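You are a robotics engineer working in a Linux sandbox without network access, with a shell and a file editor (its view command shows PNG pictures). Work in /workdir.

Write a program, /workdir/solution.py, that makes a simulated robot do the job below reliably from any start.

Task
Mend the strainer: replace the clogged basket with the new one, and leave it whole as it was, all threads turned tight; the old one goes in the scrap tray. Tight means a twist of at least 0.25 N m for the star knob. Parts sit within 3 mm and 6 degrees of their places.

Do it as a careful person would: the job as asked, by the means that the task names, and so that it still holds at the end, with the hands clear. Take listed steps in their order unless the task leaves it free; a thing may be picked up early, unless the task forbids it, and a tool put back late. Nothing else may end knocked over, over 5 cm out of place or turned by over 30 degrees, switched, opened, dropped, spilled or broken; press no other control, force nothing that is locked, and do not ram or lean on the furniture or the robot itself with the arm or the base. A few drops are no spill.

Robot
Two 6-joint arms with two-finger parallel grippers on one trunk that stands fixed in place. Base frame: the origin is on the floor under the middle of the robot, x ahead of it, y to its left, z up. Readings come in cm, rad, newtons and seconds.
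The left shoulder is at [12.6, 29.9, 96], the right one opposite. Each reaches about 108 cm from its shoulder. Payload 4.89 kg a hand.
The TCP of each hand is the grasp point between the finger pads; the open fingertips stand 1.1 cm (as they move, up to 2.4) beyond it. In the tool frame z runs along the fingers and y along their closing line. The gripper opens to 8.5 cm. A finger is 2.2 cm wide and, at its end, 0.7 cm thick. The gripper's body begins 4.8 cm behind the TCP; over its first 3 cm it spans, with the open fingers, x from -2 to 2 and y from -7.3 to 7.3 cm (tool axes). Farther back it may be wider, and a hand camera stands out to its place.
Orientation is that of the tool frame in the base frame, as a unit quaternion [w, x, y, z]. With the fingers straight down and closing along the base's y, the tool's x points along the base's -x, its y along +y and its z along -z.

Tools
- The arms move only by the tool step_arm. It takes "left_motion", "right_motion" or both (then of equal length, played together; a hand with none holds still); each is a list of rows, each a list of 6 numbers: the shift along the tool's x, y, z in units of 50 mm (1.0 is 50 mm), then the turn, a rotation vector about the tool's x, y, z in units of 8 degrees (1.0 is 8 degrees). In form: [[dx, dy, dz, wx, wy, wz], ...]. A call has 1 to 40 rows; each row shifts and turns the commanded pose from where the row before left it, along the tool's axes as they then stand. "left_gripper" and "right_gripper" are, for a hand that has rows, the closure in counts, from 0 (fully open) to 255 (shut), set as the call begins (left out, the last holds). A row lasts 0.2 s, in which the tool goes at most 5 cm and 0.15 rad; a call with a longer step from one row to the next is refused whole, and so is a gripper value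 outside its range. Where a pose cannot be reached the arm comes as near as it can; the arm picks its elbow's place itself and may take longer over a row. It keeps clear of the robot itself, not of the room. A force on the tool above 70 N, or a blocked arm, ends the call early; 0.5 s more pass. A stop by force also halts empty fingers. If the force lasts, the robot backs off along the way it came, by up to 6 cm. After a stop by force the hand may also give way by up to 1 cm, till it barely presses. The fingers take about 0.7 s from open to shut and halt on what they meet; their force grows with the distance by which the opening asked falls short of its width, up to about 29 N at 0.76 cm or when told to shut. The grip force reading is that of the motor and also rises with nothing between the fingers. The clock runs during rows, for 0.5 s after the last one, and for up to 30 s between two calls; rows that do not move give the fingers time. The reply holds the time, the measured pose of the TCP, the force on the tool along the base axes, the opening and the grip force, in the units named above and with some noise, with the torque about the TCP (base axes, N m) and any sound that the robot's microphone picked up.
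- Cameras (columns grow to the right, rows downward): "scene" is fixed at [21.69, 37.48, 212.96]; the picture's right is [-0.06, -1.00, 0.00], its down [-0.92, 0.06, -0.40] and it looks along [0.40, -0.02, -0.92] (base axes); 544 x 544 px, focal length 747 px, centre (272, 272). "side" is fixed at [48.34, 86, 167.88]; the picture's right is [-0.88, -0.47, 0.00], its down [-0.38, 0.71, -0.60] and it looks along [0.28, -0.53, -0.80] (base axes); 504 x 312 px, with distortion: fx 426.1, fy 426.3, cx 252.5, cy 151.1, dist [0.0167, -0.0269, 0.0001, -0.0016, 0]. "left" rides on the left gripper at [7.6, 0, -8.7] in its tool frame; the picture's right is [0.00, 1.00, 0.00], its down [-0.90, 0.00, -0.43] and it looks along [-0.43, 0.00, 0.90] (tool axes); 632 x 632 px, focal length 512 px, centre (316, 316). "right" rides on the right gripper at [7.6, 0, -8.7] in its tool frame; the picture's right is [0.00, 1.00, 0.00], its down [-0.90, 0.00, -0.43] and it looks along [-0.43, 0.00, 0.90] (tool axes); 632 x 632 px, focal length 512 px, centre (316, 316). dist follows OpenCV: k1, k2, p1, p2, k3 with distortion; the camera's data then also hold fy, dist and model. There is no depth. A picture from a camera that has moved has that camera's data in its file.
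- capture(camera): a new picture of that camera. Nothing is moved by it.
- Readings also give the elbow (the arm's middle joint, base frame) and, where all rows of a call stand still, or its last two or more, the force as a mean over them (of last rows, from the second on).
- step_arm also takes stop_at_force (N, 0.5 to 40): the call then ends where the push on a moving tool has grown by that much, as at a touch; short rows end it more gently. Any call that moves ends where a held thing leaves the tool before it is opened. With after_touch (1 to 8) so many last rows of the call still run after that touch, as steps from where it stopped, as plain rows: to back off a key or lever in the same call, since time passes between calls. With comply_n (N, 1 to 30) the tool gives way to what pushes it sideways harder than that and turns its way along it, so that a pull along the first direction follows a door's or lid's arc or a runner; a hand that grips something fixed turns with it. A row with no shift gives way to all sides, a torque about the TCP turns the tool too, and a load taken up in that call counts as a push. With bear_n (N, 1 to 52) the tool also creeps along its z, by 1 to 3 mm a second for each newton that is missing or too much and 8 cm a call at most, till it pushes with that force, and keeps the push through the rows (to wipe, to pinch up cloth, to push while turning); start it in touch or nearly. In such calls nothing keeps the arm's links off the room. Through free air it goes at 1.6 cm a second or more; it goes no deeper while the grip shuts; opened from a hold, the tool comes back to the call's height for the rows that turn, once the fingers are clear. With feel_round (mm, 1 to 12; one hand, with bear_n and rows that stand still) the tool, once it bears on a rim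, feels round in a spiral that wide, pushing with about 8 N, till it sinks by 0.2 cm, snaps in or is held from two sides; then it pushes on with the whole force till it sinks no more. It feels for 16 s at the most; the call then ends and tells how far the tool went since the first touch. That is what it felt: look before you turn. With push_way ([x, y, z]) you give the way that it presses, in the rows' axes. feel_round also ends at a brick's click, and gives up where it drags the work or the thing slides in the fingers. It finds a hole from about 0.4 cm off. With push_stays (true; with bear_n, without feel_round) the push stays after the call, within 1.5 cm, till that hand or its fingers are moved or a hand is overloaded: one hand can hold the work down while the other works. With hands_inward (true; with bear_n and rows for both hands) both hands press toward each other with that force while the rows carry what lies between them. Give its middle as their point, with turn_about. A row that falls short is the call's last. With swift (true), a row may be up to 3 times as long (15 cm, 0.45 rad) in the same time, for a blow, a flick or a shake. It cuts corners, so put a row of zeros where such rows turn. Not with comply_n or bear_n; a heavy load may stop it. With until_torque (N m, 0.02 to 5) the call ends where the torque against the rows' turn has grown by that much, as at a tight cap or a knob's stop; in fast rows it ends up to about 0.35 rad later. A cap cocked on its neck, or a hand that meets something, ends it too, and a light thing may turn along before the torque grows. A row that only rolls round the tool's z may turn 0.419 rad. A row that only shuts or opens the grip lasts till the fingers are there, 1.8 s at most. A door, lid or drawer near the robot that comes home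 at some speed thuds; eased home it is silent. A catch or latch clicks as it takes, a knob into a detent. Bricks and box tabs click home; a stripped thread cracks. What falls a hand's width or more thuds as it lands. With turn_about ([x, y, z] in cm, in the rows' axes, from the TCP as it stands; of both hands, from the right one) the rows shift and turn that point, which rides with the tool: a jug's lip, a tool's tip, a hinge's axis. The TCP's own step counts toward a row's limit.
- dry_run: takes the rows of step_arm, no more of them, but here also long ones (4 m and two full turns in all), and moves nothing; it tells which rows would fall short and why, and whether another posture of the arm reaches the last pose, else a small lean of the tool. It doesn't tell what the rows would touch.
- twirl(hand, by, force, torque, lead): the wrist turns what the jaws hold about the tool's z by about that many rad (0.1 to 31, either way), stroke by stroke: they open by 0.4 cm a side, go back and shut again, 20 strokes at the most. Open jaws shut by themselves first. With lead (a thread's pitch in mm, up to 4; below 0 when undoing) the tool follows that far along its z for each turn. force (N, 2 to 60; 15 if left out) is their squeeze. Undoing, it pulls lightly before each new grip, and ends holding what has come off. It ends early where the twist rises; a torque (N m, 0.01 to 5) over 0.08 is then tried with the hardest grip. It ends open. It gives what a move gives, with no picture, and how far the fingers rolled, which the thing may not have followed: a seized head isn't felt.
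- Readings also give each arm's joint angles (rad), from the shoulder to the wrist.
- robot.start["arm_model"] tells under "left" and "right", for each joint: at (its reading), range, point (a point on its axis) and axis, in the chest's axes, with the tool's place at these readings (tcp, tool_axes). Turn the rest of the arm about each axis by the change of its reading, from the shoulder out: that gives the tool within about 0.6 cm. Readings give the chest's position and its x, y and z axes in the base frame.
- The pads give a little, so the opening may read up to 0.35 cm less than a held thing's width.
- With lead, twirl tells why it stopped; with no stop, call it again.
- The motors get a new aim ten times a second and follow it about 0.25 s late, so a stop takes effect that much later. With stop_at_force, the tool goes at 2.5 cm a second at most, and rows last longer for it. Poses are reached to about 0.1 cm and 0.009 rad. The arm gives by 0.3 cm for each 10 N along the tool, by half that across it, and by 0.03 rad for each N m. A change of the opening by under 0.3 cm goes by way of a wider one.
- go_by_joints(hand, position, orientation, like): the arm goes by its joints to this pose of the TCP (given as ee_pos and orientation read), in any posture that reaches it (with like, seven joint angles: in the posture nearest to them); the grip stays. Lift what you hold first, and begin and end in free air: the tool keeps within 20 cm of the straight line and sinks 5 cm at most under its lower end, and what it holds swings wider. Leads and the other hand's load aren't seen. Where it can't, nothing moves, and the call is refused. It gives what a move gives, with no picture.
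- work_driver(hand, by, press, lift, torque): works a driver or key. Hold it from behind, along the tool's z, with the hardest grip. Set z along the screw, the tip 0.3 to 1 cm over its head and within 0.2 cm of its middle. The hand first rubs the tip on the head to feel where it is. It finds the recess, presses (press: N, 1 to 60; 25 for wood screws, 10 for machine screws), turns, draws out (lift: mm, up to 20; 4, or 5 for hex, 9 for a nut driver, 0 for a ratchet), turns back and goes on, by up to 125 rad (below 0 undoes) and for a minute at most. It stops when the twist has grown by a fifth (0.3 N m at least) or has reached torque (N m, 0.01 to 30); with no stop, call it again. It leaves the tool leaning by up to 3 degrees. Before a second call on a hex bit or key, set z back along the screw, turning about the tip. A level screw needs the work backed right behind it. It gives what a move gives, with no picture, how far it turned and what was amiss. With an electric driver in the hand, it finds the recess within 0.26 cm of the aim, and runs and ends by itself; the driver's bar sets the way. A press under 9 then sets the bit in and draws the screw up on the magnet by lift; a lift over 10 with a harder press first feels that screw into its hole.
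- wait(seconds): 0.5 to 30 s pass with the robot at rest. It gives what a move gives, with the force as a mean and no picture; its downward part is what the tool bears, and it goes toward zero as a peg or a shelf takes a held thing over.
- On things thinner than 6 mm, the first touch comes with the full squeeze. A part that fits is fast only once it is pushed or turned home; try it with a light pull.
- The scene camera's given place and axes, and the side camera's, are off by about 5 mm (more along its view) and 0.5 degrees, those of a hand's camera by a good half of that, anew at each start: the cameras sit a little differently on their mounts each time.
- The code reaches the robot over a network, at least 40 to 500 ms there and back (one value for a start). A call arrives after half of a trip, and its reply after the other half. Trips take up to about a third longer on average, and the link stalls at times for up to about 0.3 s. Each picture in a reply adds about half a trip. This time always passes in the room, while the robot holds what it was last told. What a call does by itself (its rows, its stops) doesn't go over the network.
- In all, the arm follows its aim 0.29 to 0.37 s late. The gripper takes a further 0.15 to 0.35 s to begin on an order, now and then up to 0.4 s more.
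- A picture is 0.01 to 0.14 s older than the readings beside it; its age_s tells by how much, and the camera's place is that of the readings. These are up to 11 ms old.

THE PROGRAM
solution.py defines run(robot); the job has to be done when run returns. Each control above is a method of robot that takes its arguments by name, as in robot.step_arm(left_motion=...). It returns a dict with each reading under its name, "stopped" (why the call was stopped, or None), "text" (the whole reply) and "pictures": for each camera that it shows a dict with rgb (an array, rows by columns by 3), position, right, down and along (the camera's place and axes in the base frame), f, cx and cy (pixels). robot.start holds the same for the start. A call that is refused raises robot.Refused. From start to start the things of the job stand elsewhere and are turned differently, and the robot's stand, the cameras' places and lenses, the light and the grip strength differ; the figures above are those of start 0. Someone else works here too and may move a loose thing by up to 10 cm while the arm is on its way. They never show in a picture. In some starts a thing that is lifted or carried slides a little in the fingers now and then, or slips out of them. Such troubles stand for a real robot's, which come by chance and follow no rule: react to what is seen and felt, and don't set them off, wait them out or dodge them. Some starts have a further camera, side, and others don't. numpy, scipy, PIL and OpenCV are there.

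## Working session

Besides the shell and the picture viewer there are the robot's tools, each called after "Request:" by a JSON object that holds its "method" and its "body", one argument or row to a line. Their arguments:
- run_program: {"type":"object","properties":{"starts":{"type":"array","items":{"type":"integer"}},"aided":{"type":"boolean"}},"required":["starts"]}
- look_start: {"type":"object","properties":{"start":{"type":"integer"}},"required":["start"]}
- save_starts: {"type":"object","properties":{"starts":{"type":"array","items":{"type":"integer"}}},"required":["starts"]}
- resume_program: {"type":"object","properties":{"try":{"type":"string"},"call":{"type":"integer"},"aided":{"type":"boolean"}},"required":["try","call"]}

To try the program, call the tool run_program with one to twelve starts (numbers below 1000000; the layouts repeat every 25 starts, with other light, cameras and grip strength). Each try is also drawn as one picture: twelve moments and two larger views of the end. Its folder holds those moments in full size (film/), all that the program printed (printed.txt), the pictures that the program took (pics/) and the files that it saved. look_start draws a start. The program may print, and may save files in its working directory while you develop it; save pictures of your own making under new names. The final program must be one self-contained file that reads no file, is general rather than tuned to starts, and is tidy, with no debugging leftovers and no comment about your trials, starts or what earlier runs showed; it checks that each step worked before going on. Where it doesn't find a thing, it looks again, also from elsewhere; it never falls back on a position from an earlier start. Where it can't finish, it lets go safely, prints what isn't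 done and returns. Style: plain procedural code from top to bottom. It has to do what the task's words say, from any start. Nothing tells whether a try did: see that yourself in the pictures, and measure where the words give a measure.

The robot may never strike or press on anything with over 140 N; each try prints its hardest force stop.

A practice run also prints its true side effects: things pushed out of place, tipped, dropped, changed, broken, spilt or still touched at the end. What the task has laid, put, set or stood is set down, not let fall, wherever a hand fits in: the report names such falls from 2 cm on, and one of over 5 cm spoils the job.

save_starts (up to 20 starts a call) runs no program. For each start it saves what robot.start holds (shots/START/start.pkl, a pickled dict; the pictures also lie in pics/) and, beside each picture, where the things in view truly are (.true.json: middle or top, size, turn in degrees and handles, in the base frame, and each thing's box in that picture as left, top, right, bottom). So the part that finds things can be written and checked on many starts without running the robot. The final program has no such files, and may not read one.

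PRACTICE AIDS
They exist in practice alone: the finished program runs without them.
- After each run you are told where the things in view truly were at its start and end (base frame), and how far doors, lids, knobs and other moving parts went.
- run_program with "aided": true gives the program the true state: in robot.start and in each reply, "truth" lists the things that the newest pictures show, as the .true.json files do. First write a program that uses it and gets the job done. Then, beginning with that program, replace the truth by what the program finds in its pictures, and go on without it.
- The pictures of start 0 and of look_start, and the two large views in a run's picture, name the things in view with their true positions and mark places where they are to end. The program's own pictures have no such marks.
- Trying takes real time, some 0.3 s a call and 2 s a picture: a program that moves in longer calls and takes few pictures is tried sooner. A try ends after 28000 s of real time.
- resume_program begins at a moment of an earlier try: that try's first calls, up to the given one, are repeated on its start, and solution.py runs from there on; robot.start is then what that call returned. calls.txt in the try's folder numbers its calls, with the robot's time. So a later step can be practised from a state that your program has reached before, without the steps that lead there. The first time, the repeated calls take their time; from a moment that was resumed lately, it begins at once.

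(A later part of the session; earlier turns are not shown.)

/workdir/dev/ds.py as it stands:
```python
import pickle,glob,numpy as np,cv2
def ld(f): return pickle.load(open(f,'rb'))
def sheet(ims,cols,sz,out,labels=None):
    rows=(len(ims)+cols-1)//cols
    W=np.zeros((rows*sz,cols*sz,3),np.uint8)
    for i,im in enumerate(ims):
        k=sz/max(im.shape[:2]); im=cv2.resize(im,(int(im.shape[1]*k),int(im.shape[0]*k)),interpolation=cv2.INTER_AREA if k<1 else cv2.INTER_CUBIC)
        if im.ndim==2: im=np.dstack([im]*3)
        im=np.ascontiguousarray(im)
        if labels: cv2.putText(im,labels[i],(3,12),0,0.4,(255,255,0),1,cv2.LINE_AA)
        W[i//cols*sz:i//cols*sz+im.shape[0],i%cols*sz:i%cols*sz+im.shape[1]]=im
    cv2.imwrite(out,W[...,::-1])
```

```bash
cd /workdir/dev; python - <<'E'
from ds import *
for run in (8,9):
  for f in sorted(glob.glob(f'../runs/009_start{run}/*.pkl'))[1:26:2]:
    d=ld(f); p,R=d['pose']; c=d['pic']
    print(f[-28:].ljust(28),((c['position']-p)@R).round(2),(R.T@c['along']).round(4),(R.T@c['right']).round(4))
E
cut -c1-150 ../runs/009_start8/printed.txt | grep -v cap | sed -n 1,200p | awk 'NR>8' | head -70
```

```text
runs/009_start8/02_calib.pkl [ 7.5   0.07 -8.6 ] [-0.4306 -0.      0.9025] [-3.e-04  1.e+00 -1.e-04]
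runs/009_start8/04_calib.pkl [ 7.55 -0.09 -8.67] [-0.43   -0.0013  0.9029] [-2.0e-04  1.0e+00  1.2e-03]
runs/009_start8/06_calib.pkl [ 7.53  0.03 -8.61] [-0.4307  0.0014  0.9025] [ 1.9e-03  1.0e+00 -7.0e-04]
s/009_start8/08_knob_off.pkl [ 7.7  -0.1  -8.64] [-4.302e-01  5.000e-04  9.028e-01] [ 8.e-04  1.e+00 -1.e-04]
/009_start8/10_knob_down.pkl [ 7.56  0.03 -8.62] [-0.4311  0.002   0.9023] [ 0.0011  1.0001 -0.0016]
/009_start8/12_lid_hover.pkl [ 7.51  0.05 -8.59] [-4.304e-01  6.000e-04  9.026e-01] [ 4.e-04  1.e+00 -5.e-04]
009_start8/14_lid_around.pkl [ 7.53  0.02 -8.62] [-0.4302  0.002   0.9027] [ 2.0e-04  1.0e+00 -2.1e-03]
s/009_start8/16_lid_down.pkl [ 7.53  0.01 -8.6 ] [-0.431   0.0021  0.9023] [ 0.0022  1.     -0.0014]
/18_clogged_basket_hover.pkl [ 7.48  0.11 -8.56] [-0.4315 -0.0011  0.9021] [-3.e-04  1.e+00  1.e-03]
20_clogged_basket_around.pkl [ 7.57  0.05 -8.61] [-4.298e-01  6.000e-04  9.030e-01] [ 4.0000e-04  1.0001e+00 -5.0000e-04]
clogged_basket_tray_down.pkl [ 7.52  0.02 -8.61] [-0.4311  0.0016  0.9023] [ 2.000e-04  9.999e-01 -1.700e-03]
9_start8/24_basket_hover.pkl [ 7.53  0.09 -8.61] [-4.294e-01  5.000e-04  9.031e-01] [ 6.0000e-04  1.0001e+00 -2.0000e-04]
_start8/26_basket_around.pkl [ 7.54  0.04 -8.6 ] [-4.294e-01  4.000e-04  9.031e-01] [ 9.e-04  1.e+00 -0.e+00]
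runs/009_start9/02_calib.pkl [ 7.7   0.06 -8.66] [-4.287e-01 -1.000e-04  9.035e-01] [1.e-04 1.e+00 1.e-04]
runs/009_start9/04_calib.pkl [ 7.63  0.07 -8.69] [-4.318e-01 -2.000e-04  9.019e-01] [-2.3e-03  1.0e+00 -8.0e-04]
runs/009_start9/06_calib.pkl [ 7.73  0.02 -8.67] [-4.292e-01  4.000e-04  9.031e-01] [9.e-04 1.e+00 0.e+00]
s/009_start9/08_knob_off.pkl [ 7.59 -0.01 -8.65] [-4.308e-01  6.000e-04  9.024e-01] [-9.000e-04  9.999e-01 -1.100e-03]
/009_start9/10_knob_down.pkl [ 7.7   0.01 -8.69] [-4.299e-01  8.000e-04  9.029e-01] [-2.e-04  1.e+00 -1.e-03]
/009_start9/12_lid_hover.pkl [ 7.7   0.03 -8.65] [-4.305e-01 -2.000e-04  9.026e-01] [-5.e-04  1.e+00 -0.e+00]
009_start9/14_lid_around.pkl [ 7.71  0.04 -8.67] [-4.312e-01  8.000e-04  9.023e-01] [ 2.e-04  1.e+00 -7.e-04]
s/009_start9/16_lid_down.pkl [ 7.73 -0.   -8.73] [-4.295e-01 -4.000e-04  9.031e-01] [-1.e-04  1.e+00  3.e-04]
/18_clogged_basket_hover.pkl [ 7.72  0.03 -8.73] [-0.4314  0.001   0.9021] [-0.001   1.     -0.0015]
20_clogged_basket_around.pkl [ 7.71  0.   -8.67] [-4.304e-01  2.000e-04  9.026e-01] [-1.e-04  1.e+00 -1.e-04]
clogged_basket_tray_down.pkl [ 7.7   0.07 -8.72] [-4.302e-01  1.000e-04  9.027e-01] [ 2.e-04  1.e+00 -0.e+00]
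9_start9/24_basket_hover.pkl [ 7.69  0.03 -8.68] [-4.297e-01  5.000e-04  9.030e-01] [ 4.e-04  1.e+00 -4.e-04]
_start9/26_basket_around.pkl [ 7.7   0.   -8.67] [-4.308e-01  7.000e-04  9.024e-01] [-4.0000e-04  1.0001e+00 -1.0000e-03]
move [92.6 19.3 87.7] t 32.9 p [92.61, 19.26, 87.69] F [0.2, -0.2, 0.7] T [0.02, -0.03, 0.06] op 6.83 g 0.1 el 0.391 |  
twirl t 103.8 p [92.61, 19.37, 88.04] F [-0.3, 0.2, 0.0] T [0.0, -0.01, 0.03] op 6.35 g 0.1 el 0.346 |  ['fingers rolled: -15.184', 'strokes: 6']
twirl t 171.3 p [92.64, 19.34, 88.32] F [-0.5, -0.1, 0.4] T [-0.03, 0.0, -0.01] op 6.35 g 0.0 el 0.367 |  ['fingers rolled: -12.566', 'strokes: 5']
twirl t 234.0 p [92.64, 19.33, 89.1] F [0.2, 0.6, 0.2] T [-0.06, 0.05, -0.05] op 4.33 g 33.7 el 0.386 | it has come off its thread and is still held [
spot [81.5 11. ] 9.031195934094221
spot [78. 29.] 10.077822185373186
== knob_out
move [92.6 19.3 91. ] t 236.0 p [92.65, 19.33, 90.99] F [0.9, -0.5, -0.3] T [-0.04, -0.01, 0.03] op 4.33 g 33.6 el 0.326 |  
move [92.6 19.3 91. ] t 241.2 p [92.64, 19.32, 90.94] F [-0.6, -0.6, -1.3] T [-0.02, 0.03, -0.02] op 4.33 g 34.0 el 0.284 |  
move [92.6 19.3 91. ] t 242.4 p [92.62, 19.31, 91.04] F [0.7, -0.4, -0.7] T [-0.01, -0.02, -0.02] op 4.33 g 33.6 el 0.281 |  
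move [81.5 11.  91. ] t 244.7 p [81.59, 11.18, 90.97] F [-0.6, 0.0, -1.5] T [-0.02, 0.02, 0.0] op 4.33 g 33.7 el 0.929 |  
  offset [-0.1 -0.2] up 3.269999999999996
move [81.5 11.  78.8] t 247.7 p [81.47, 10.87, 78.92] F [0.1, -0.1, 0.0] T [0.01, 0.01, 0.01] op 4.33 g 33.8 el 1.044 |  
move [81.5 11.  76.7] t 249.8 p [81.53, 10.87, 77.33] F [0.2, -0.1, -0.1] T [-0.01, 0.04, -0.02] op 4.33 g 33.8 el 1.042 | stopped in row 6 (left hand
grip 50 t 251.9 p [81.53, 10.87, 77.33] F [0.1, -0.2, 1.1] T [0.0, 0.01, 0.05] op 6.86 g 0.1 el 1.042 |  
move [81.5 10.9 93. ] t 254.1 p [81.43, 10.87, 92.97] F [0.0, 0.1, -0.2] T [0.0, -0.01, -0.02] op 6.86 g 0.1 el 0.895 |  
== lid_out
move [92.6 19.3 94.6] t 256.6 p [92.6, 19.34, 94.6] F [0.6, 0.3, 0.2] T [0.02, -0.02, 0.0] op 5.16 g 0.1 el 0.452 |  
move [92.6 19.3 90.1] t 258.6 p [92.52, 19.27, 90.02] F [0.1, 0.1, -0.3] T [0.01, -0.01, -0.01] op 5.16 g 0.1 el 0.593 |  
move [92.6 19.3 85.6] t 261.9 p [92.67, 19.37, 85.68] F [-0.4, 0.5, 0.6] T [0.04, 0.02, 0.01] op 5.16 g 0.1 el 0.628 |  
move [92.6 19.3 85.6] t 263.1 p [92.58, 19.29, 85.58] F [0.0, 0.4, -0.7] T [0.03, -0.03, -0.01] op 5.16 g 0.0 el 0.658 |  
grip 255 t 265.8 p [92.56, 19.3, 85.55] F [0.7, 0.0, 0.5] T [-0.02, 0.0, 0.02] op 3.21 g 33.9 el 0.66 |  
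move [92.6 19.3 92.5] t 267.7 p [92.59, 19.24, 92.47] F [0.7, -0.1, -1.5] T [-0.01, -0.03, 0.02] op 3.21 g 33.8 el 0.536 |  
move [78.  29.  92.5] t 270.5 p [77.95, 29.02, 92.65] F [-0.9, -0.2, -1.3] T [0.0, 0.03, 0.0] op 3.21 g 33.8 el 1.379 |  
  offset [0. 0.] up 5.8500000000000085
move [78.  29.  81.4] t 273.2 p [77.99, 29.12, 81.26] F [1.2, -0.1, -1.7] T [0.0, 0.0, 0.01] op 3.21 g 33.8 el 1.478 |  
move [78.  29.  79.3] t 275.5 p [77.96, 28.94, 79.82] F [0.2, 0.6, 0.5] T [0.03, -0.05, -0.02] op 3.21 g 33.9 el 1.487 | stopped in row 6 (left hand):
grip 100 t 277.7 p [77.97, 28.95, 79.82] F [-0.5, -1.1, -0.2] T [0.01, 0.02, -0.02] op 5.15 g 0.0 el 1.487 |  
move [78. 29. 93.] t 279.6 p [77.87, 28.91, 92.93] F [-0.5, 0.2, 0.5] T [0.0, 0.0, 0.02] op 5.15 g 0.0 el 1.382 |  
== old_out
move [92.6 19.3 93. ] t 282.5 p [92.84, 19.29, 93.11] F [-1.0, -0.6, -0.2] T [0.03, 0.02, 0.04] op 7.24 g 0.0 el 0.478 |  
move [92.6 19.3 87.2] t 284.4 p [92.52, 19.25, 87.16] F [-1.4, -0.1, 1.1] T [-0.01, 0.01, -0.05] op 7.24 g 0.0 el 0.625 |  
move [92.6 19.3 82.7] t 287.8 p [92.55, 19.36, 82.69] F [0.1, -0.5, 0.0] T [-0.01, -0.03, 0.01] op 7.24 g 0.0 el 0.681 |  
move [92.6 19.3 82.7] t 288.9 p [92.69, 19.25, 82.76] F [-0.7, -1.1, -0.6] T [0.03, -0.03, -0.02] op 7.24 g 0.1 el 0.668 |  
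grip 255 t 291.9 p [92.67, 19.26, 82.76] F [-0.3, -0.5, -0.5] T [-0.02, 0.01, -0.02] op 5.44 g 33.5 el 0.668 |  
move [92.7 19.3 94.2] t 294.0 p [92.64, 19.23, 94.01] F [0.5, 0.0, -0.5] T [0.01, 0.0, 0.01] op 5.44 g 34.0 el 0.473 |  
move [92.  50.1 94.2] t 298.2 p [92.12, 50.14, 94.29] F [0.4, -1.1, -1.1] T [-0.02, 0.0, 0.03] op 5.44 g 33.9 el 0.728 |  
  offset [-0.1  0. ] up 7.490000000000009
move [92.  50.1 83.4] t 300.9 p [91.9, 50.03, 83.43] F [-0.4, -0.9, -0.3] T [-0.02, -0.01, -0.02] op 5.44 g 33.7 el 0.878 |  
move [92.  50.1 81.3] t 303.2 p [92.02, 50.13, 81.87] F [0.2, 0.0, -0.6] T [-0.01, -0.03, 0.01] op 5.44 g 33.2 el 0.885 | stopped in row 6 (left hand)
grip 40 t 305.3 p [92.01, 50.13, 81.87] F [-0.1, -0.1, 0.4] T [0.0, 0.04, 0.02] op 7.17 g 0.0 el 0.885 |  
move [92.  50.1 93. ] t 307.1 p [91.87, 50.34, 92.86] F [0.2, 0.2, -0.5] T [-0.02, 0.01, -0.01] op 7.17 g 0.0 el 0.763 |  
== new_in
move [75.8 -0.7 92. ] t 312.2 p [75.89, -0.94, 92.31] F [0.9, -1.0, 0.5] T [0.0, 0.0, -0.01] op 8.52 g 0.0 el 1.007 |  
move [75.8 -0.7 85.9] t 314.4 p [75.93, -0.53, 85.81] F [-0.1, 0.0, 0.6] T [0.02, 0.01, 0.01] op 8.52 g 0.0 el 1.087 |  
move [75.8 -0.7 81.4] t 317.7 p [75.78, -0.83, 81.33] F [0.7, -0.1, 0.6] T [0.0, 0.0, 0.01] op 8.52 g 0.0 el 1.119 |  
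move [75.8 -0.7 81.4] t 318.9 p [75.79, -0.69, 81.46] F [1.0, -0.9, 0.0] T [0.04, 0.02, 0.01] op 8.52 g 0.1 el 1.122 |  
grip 255 t 321.8 p [75.78, -0.69, 81.45] F [-0.5, 0.7, 1.1] T [0.0, 0.02, 0.03] op 5.44 g 33.8 el 1.122 |  
move [75.8 -0.7 94.2] t 324.2 p [75.79, -0.72, 94.05] F [-0.3, -0.1, -1.4] T [0.01, 0.0, 0.0] op 5.44 g 33.4 el 0.99 |  
move [92.6 19.3 94.2] t 327.9 p [92.53, 19.56, 94.11] F [-0.3, -0.2, -0.1] T [-0.01, 0.0, 0.01] op 5.44 g 33.7 el 0.492 |  
  offset [ 0.1 -0.2] up 7.510000000000005
move [92.6 19.4 94.2] t 329.7 p [92.61, 19.3, 94.19] F [0.3, -0.5, -0.8] T [-0.02, -0.03, -0.01] op 5.44 g 33.5 el 0.476 |  
move [92.6 19.4 82.2] t 336.8 p [92.89, 19.16, 82.78] F [-0.3, -0.1, 0.6] T [-0.05, -0.01, -0.04] op 5.44 g 33.8 el 0.649 | stopped in row 30 (left ha
grip 40 t 338.9 p [92.88, 19.16, 82.78] F [0.2, 0.9, 0.5] T [0.03, -0.01, 0.02] op 7.15 g 0.0 el 0.649 |  
move [92.9 19.2 93. ] t 340.7 p [92.8, 19.31, 92.89] F [-0.1, -0.4, -0.6] T [-0.01, -0.02, 0.01] op 7.15 g 0.0 el 0.49 |  
== lid_in
move [78. 29. 92.] t 343.4 p [78.03, 28.71, 92.15] F [0.5, 0.7, 0.0] T [-0.01, -0.02, 0.0] op 5.14 g 0.0 el 1.386 |  
move [78.  29.  84.4] t 345.6 p [78.05, 29.27, 84.37] F [0.0, 0.3, 0.4] T [-0.01, 0.02, -0.01] op 5.14 g 0.1 el 1.45 |  
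move [78.  29.  79.9] t 348.9 p [77.9, 28.93, 79.91] F [0.0, -0.3, -0.3] T [0.0, 0.0, 0.0] op 5.14 g 0.1 el 1.491 |  
move [78.  29.  79.9] t 350.1 p [77.96, 28.97, 79.92] F [-0.1, -0.5, 0.0] T [-0.02, 0.02, -0.01] op 5.14 g 0.2 el 1.487 |  
grip 255 t 352.4 p [77.96, 28.95, 79.94] F [0.5, -0.9, 0.0] T [0.02, -0.03, 0.02] op 3.23 g 34.0 el 1.485 |  
move [78.  29.  92.5] t 354.8 p [77.96, 29.06, 92.54] F [0.5, -0.6, -1.6] T [-0.01, -0.01, -0.02] op 3.23 g 34.1 el 1.384 |  
move [92.6 19.3 92.5] t 357.5 p [92.71, 19.29, 92.64] F [-0.1, -0.5, -1.3] T [-0.05, 0.02, -0.02] op 3.23 g 34.1 el 0.515 |  
  offset [-0.2  0.1] up 6.040000000000006
move [92.5 19.4 92.5] t 359.3 p [92.5, 19.38, 92.43] F [0.5, 0.2, -1.8] T [-0.02, 0.0, 0.0] op 3.23 g 33.6 el 0.541 |  
move [92.5 19.4 85.1] t 364.2 p [92.5, 19.39, 85.68] F [-0.1, 0.3, 0.1] T [0.08, -0.05, -0.02] op 3.23 g 33.9 el 0.651 | stopped in row 19 (left hand)
grip 100 t 366.6 p [92.5, 19.39, 85.68] F [-1.0, -0.3, 0.1] T [0.01, 0.01, 0.01] op 5.13 g 0.1 el 0.649 |  
move [92.5 19.4 93. ] t 368.3 p [92.59, 19.3, 93.14] F [-0.2, 0.3, -0.2] T [0.0, 0.0, -0.01] op 5.13 g 0.0 el 0.508 |  
== knob_in
move [81.6 10.9 91. ] t 370.8 p [81.45, 11.05, 90.76] F [-1.8, -0.6, 0.5] T [0.02, 0.01, 0.01] op 7.25 g 0.1 el 0.929 |  
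```

```bash
cd /workdir/dev; python - <<'E'
from ds import *
S=set()
for f in sorted(glob.glob('../shots/*/start.pkl')):
    s=ld(f); S.add((tuple(s['chest position']),tuple(s['left_orientation']),tuple(s['right_orientation']),tuple(sorted(s['pictures']))))
print(len(S)); [print(x) for x in list(S)[:12]]
print(s.keys()); import pprint; pprint.pprint(s['arm_model'],width=200,compact=True)
import numpy as np
P=np.array([[*ld(f)['left_ee_pos'],*ld(f)['right_ee_pos']] for f in sorted(glob.glob('../shots/*/start.pkl'))]); print(P.min(0),P.max(0))
E
grep -h "twirl" ../runs/009_start*/printed.txt | cut -c1-330 | tail -12
```

```text
41
((0.0, -0.0, 96.01), (0.0, 0.0, 1.0, 0.0), (0.0, 0.0, 1.0, 0.0), ('left', 'right', 'scene', 'side'))
((0.05, -0.0, 96.0), (0.0, 0.0, 1.0, 0.0), (0.0, 0.0, 1.0, 0.0), ('left', 'right', 'scene', 'side'))
((0.01, -0.02, 95.99), (0.0, 0.0, 1.0, 0.0), (0.0, 0.0, 1.0, 0.0), ('left', 'right', 'scene', 'side'))
((0.01, 0.01, 95.97), (0.0, 0.0, 1.0, 0.0), (0.0, 0.001, 1.0, 0.001), ('left', 'right', 'scene', 'side'))
((0.01, 0.01, 96.01), (0.0, 0.0, 1.0, 0.0), (0.0, 0.0, 1.0, 0.0), ('left', 'right', 'scene', 'side'))
((0.01, 0.0, 96.01), (0.0, 0.0, 1.0, 0.0), (0.001, 0.0, 1.0, 0.0), ('left', 'right', 'scene', 'side'))
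((-0.02, -0.02, 96.02), (0.0, 0.0, 1.0, 0.0), (0.0, 0.0, 1.0, 0.0), ('left', 'right', 'scene', 'side'))
((-0.0, -0.01, 96.0), (0.0, 0.0, 1.0, 0.0), (0.0, 0.001, 1.0, 0.001), ('left', 'right', 'scene', 'side'))
((-0.0, -0.01, 96.01), (0.0, 0.0, 1.0, 0.0), (0.0, 0.001, 1.0, 0.0), ('left', 'right', 'scene', 'side'))
((0.0, 0.0, 96.02), (0.0, 0.0, 1.0, 0.0), (0.0, 0.0, 1.0, 0.0), ('left', 'right', 'scene', 'side'))
((-0.01, -0.02, 96.01), (0.0, 0.0, 1.0, 0.0), (0.0, 0.0, 1.0, 0.0), ('left', 'right', 'scene', 'side'))
((0.0, -0.01, 95.99), (0.0, 0.0, 1.0, 0.0), (0.0, 0.001, 1.0, 0.0), ('left', 'right', 'scene', 'side'))
dict_keys(['stopped', 'text', 'clock', 'left_ee_pos', 'left_orientation', 'left_force', 'left_torque', 'left_opening', 'left_gripper_force', 'left_joint angles', 'left_elbow', 'right_ee_pos', 'right_orientation', 'right_force', 'right_torque', 'right_opening', 'right_gripper_force', 'right_joint angles', 'right_elbow', 'chest position', 'chest axes', 'pictures', 'arm_model'])
{'left': {'at': [-0.08762, -0.08919, 0.0, 1.9436, 1.85424, 1.5708, -0.08796],
          'axis': [[0.0, 0.0, -1.0], [-0.0876, 0.9962, 0.0], [0.0, 0.0, 0.0], [-0.0876, 0.9962, 0.0], [0.0876, -0.9962, 0.0], [0.9962, 0.0876, -0.0001], [0.0001, 0.0, 1.0]],
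          'point': [[6.0, 42.0, 0.0], [7.21, 28.25, 0.0], [7.21, 28.25, 0.0], [2.29, 40.97, 42.33], [39.78, 44.27, 31.36], [40.89, 31.62, 31.36], [50.85, 32.49, 21.36]],
          'range': [[-2.96706, 2.96706], [-1.65806, 1.95477], [0.0, 0.0], [0.03491, 2.86234], [-1.15192, 4.76475], [-2.96706, 2.96706], [-3.05433, 3.05433]],
          'slides': [False, False, False, False, False, False, False],
          'tcp': [50.85, 32.49, 7.16],
          'tool_axes': [[-1.0, 0.0004, 0.0001], [0.0004, 1.0, 0.0], [-0.0001, 0.0, -1.0]]},
 'right': {'at': [0.42202, 0.29444, 0.0, 1.49086, 1.78582, 1.5701, 0.42272],
           'axis': [[0.0, 0.0, 1.0], [-0.4097, 0.9122, 0.0], [0.0, 0.0, 0.0], [-0.4097, 0.9122, 0.0], [0.4097, -0.9122, 0.0], [-0.9122, -0.4097, -0.0006], [0.0003, 0.0008, -1.0]],
           'point': [[6.0, -42.0, 0.0], [0.35, -29.41, 0.0], [0.35, -29.41, 0.0], [16.96, -36.31, 40.67], [51.9, -20.62, 32.33], [46.7, -9.03, 32.33], [55.83, -4.93, 22.33]],
           'range': [[-2.96706, 2.96706], [-1.65806, 1.95477], [0.0, 0.0], [0.03491, 2.86234], [-1.15192, 4.76475], [-2.96706, 2.96706], [-3.05433, 3.05433]],
           'slides': [False, False, False, False, False, False, False],
           'tcp': [55.83, -4.92, 8.13],
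           'tool_axes': [[-1.0, 0.0006, -0.0003], [0.0006, 1.0, 0.0008], [0.0003, 0.0008, -1.0]]}}
[ 39.31  -2.49 102.85  47.06 -48.67 102.86] [ 64.79  58.96 113.48  65.32   5.52 113.16]
twirl t 103.8 p [92.61, 19.37, 88.04] F [-0.3, 0.2, 0.0] T [0.0, -0.01, 0.03] op 6.35 g 0.1 el 0.346 |  ['fingers rolled: -15.184', 'strokes: 6']
twirl t 171.3 p [92.64, 19.34, 88.32] F [-0.5, -0.1, 0.4] T [-0.03, 0.0, -0.01] op 6.35 g 0.0 el 0.367 |  ['fingers rolled: -12.566', 'strokes: 5']
twirl t 234.0 p [92.64, 19.33, 89.1] F [0.2, 0.6, 0.2] T [-0.06, 0.05, -0.05] op 4.33 g 33.7 el 0.386 | it has come off its thread and is still held ['fingers rolled: -12.566', 'strokes: 5']
twirl t 459.0 p [92.63, 19.43, 88.37] F [0.4, 0.0, 0.4] T [-0.02, 0.02, 0.0] op 6.38 g 0.0 el 0.372 |  ['fingers rolled: 18.326', 'strokes: 7']
twirl t 524.9 p [92.63, 19.33, 88.27] F [0.3, 0.6, -0.1] T [-0.05, 0.01, -0.03] op 6.38 g 0.0 el 0.379 |  ['fingers rolled: 15.708', 'strokes: 6']
twirl t 561.4 p [92.63, 19.34, 88.29] F [0.0, 1.0, -0.5] T [0.01, 0.01, -0.03] op 6.43 g 0.1 el 0.396 | the twist at the wrist rose to the torque asked for ['fingers rolled: 4.014', 'strokes: 4']
twirl t 102.1 p [80.14, -31.04, 88.1] F [0.7, 0.1, -0.4] T [0.0, -0.02, 0.01] op 6.36 g 0.1 el 1.285 |  ['fingers rolled: -15.184', 'strokes: 6']
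twirl t 173.4 p [80.15, -31.04, 88.41] F [-0.3, -0.5, -1.1] T [0.04, 0.03, -0.02] op 6.36 g 0.1 el 1.262 |  ['fingers rolled: -12.566', 'strokes: 5']
twirl t 238.9 p [80.1, -30.96, 89.26] F [0.4, -0.3, 0.4] T [0.05, -0.01, -0.02] op 4.32 g 33.6 el 1.272 | it has come off its thread and is still held ['fingers rolled: -12.566', 'strokes: 5']
twirl t 452.5 p [80.16, -31.01, 88.25] F [-0.9, -0.9, -0.5] T [-0.05, -0.02, 0.0] op 6.34 g 0.2 el 1.281 |  ['fingers rolled: 18.326', 'strokes: 7']
twirl t 522.3 p [80.22, -31.0, 88.07] F [-0.1, -0.1, 0.7] T [0.03, -0.02, 0.02] op 6.34 g 0.0 el 1.288 |  ['fingers rolled: 15.708', 'strokes: 6']
twirl t 559.9 p [80.11, -31.01, 88.05] F [-1.6, -0.5, -0.1] T [-0.02, 0.02, -0.01] op 6.34 g 0.0 el 1.295 | the twist at the wrist rose to the torque asked for ['fingers rolled: 3.927', 'strokes: 4']
```

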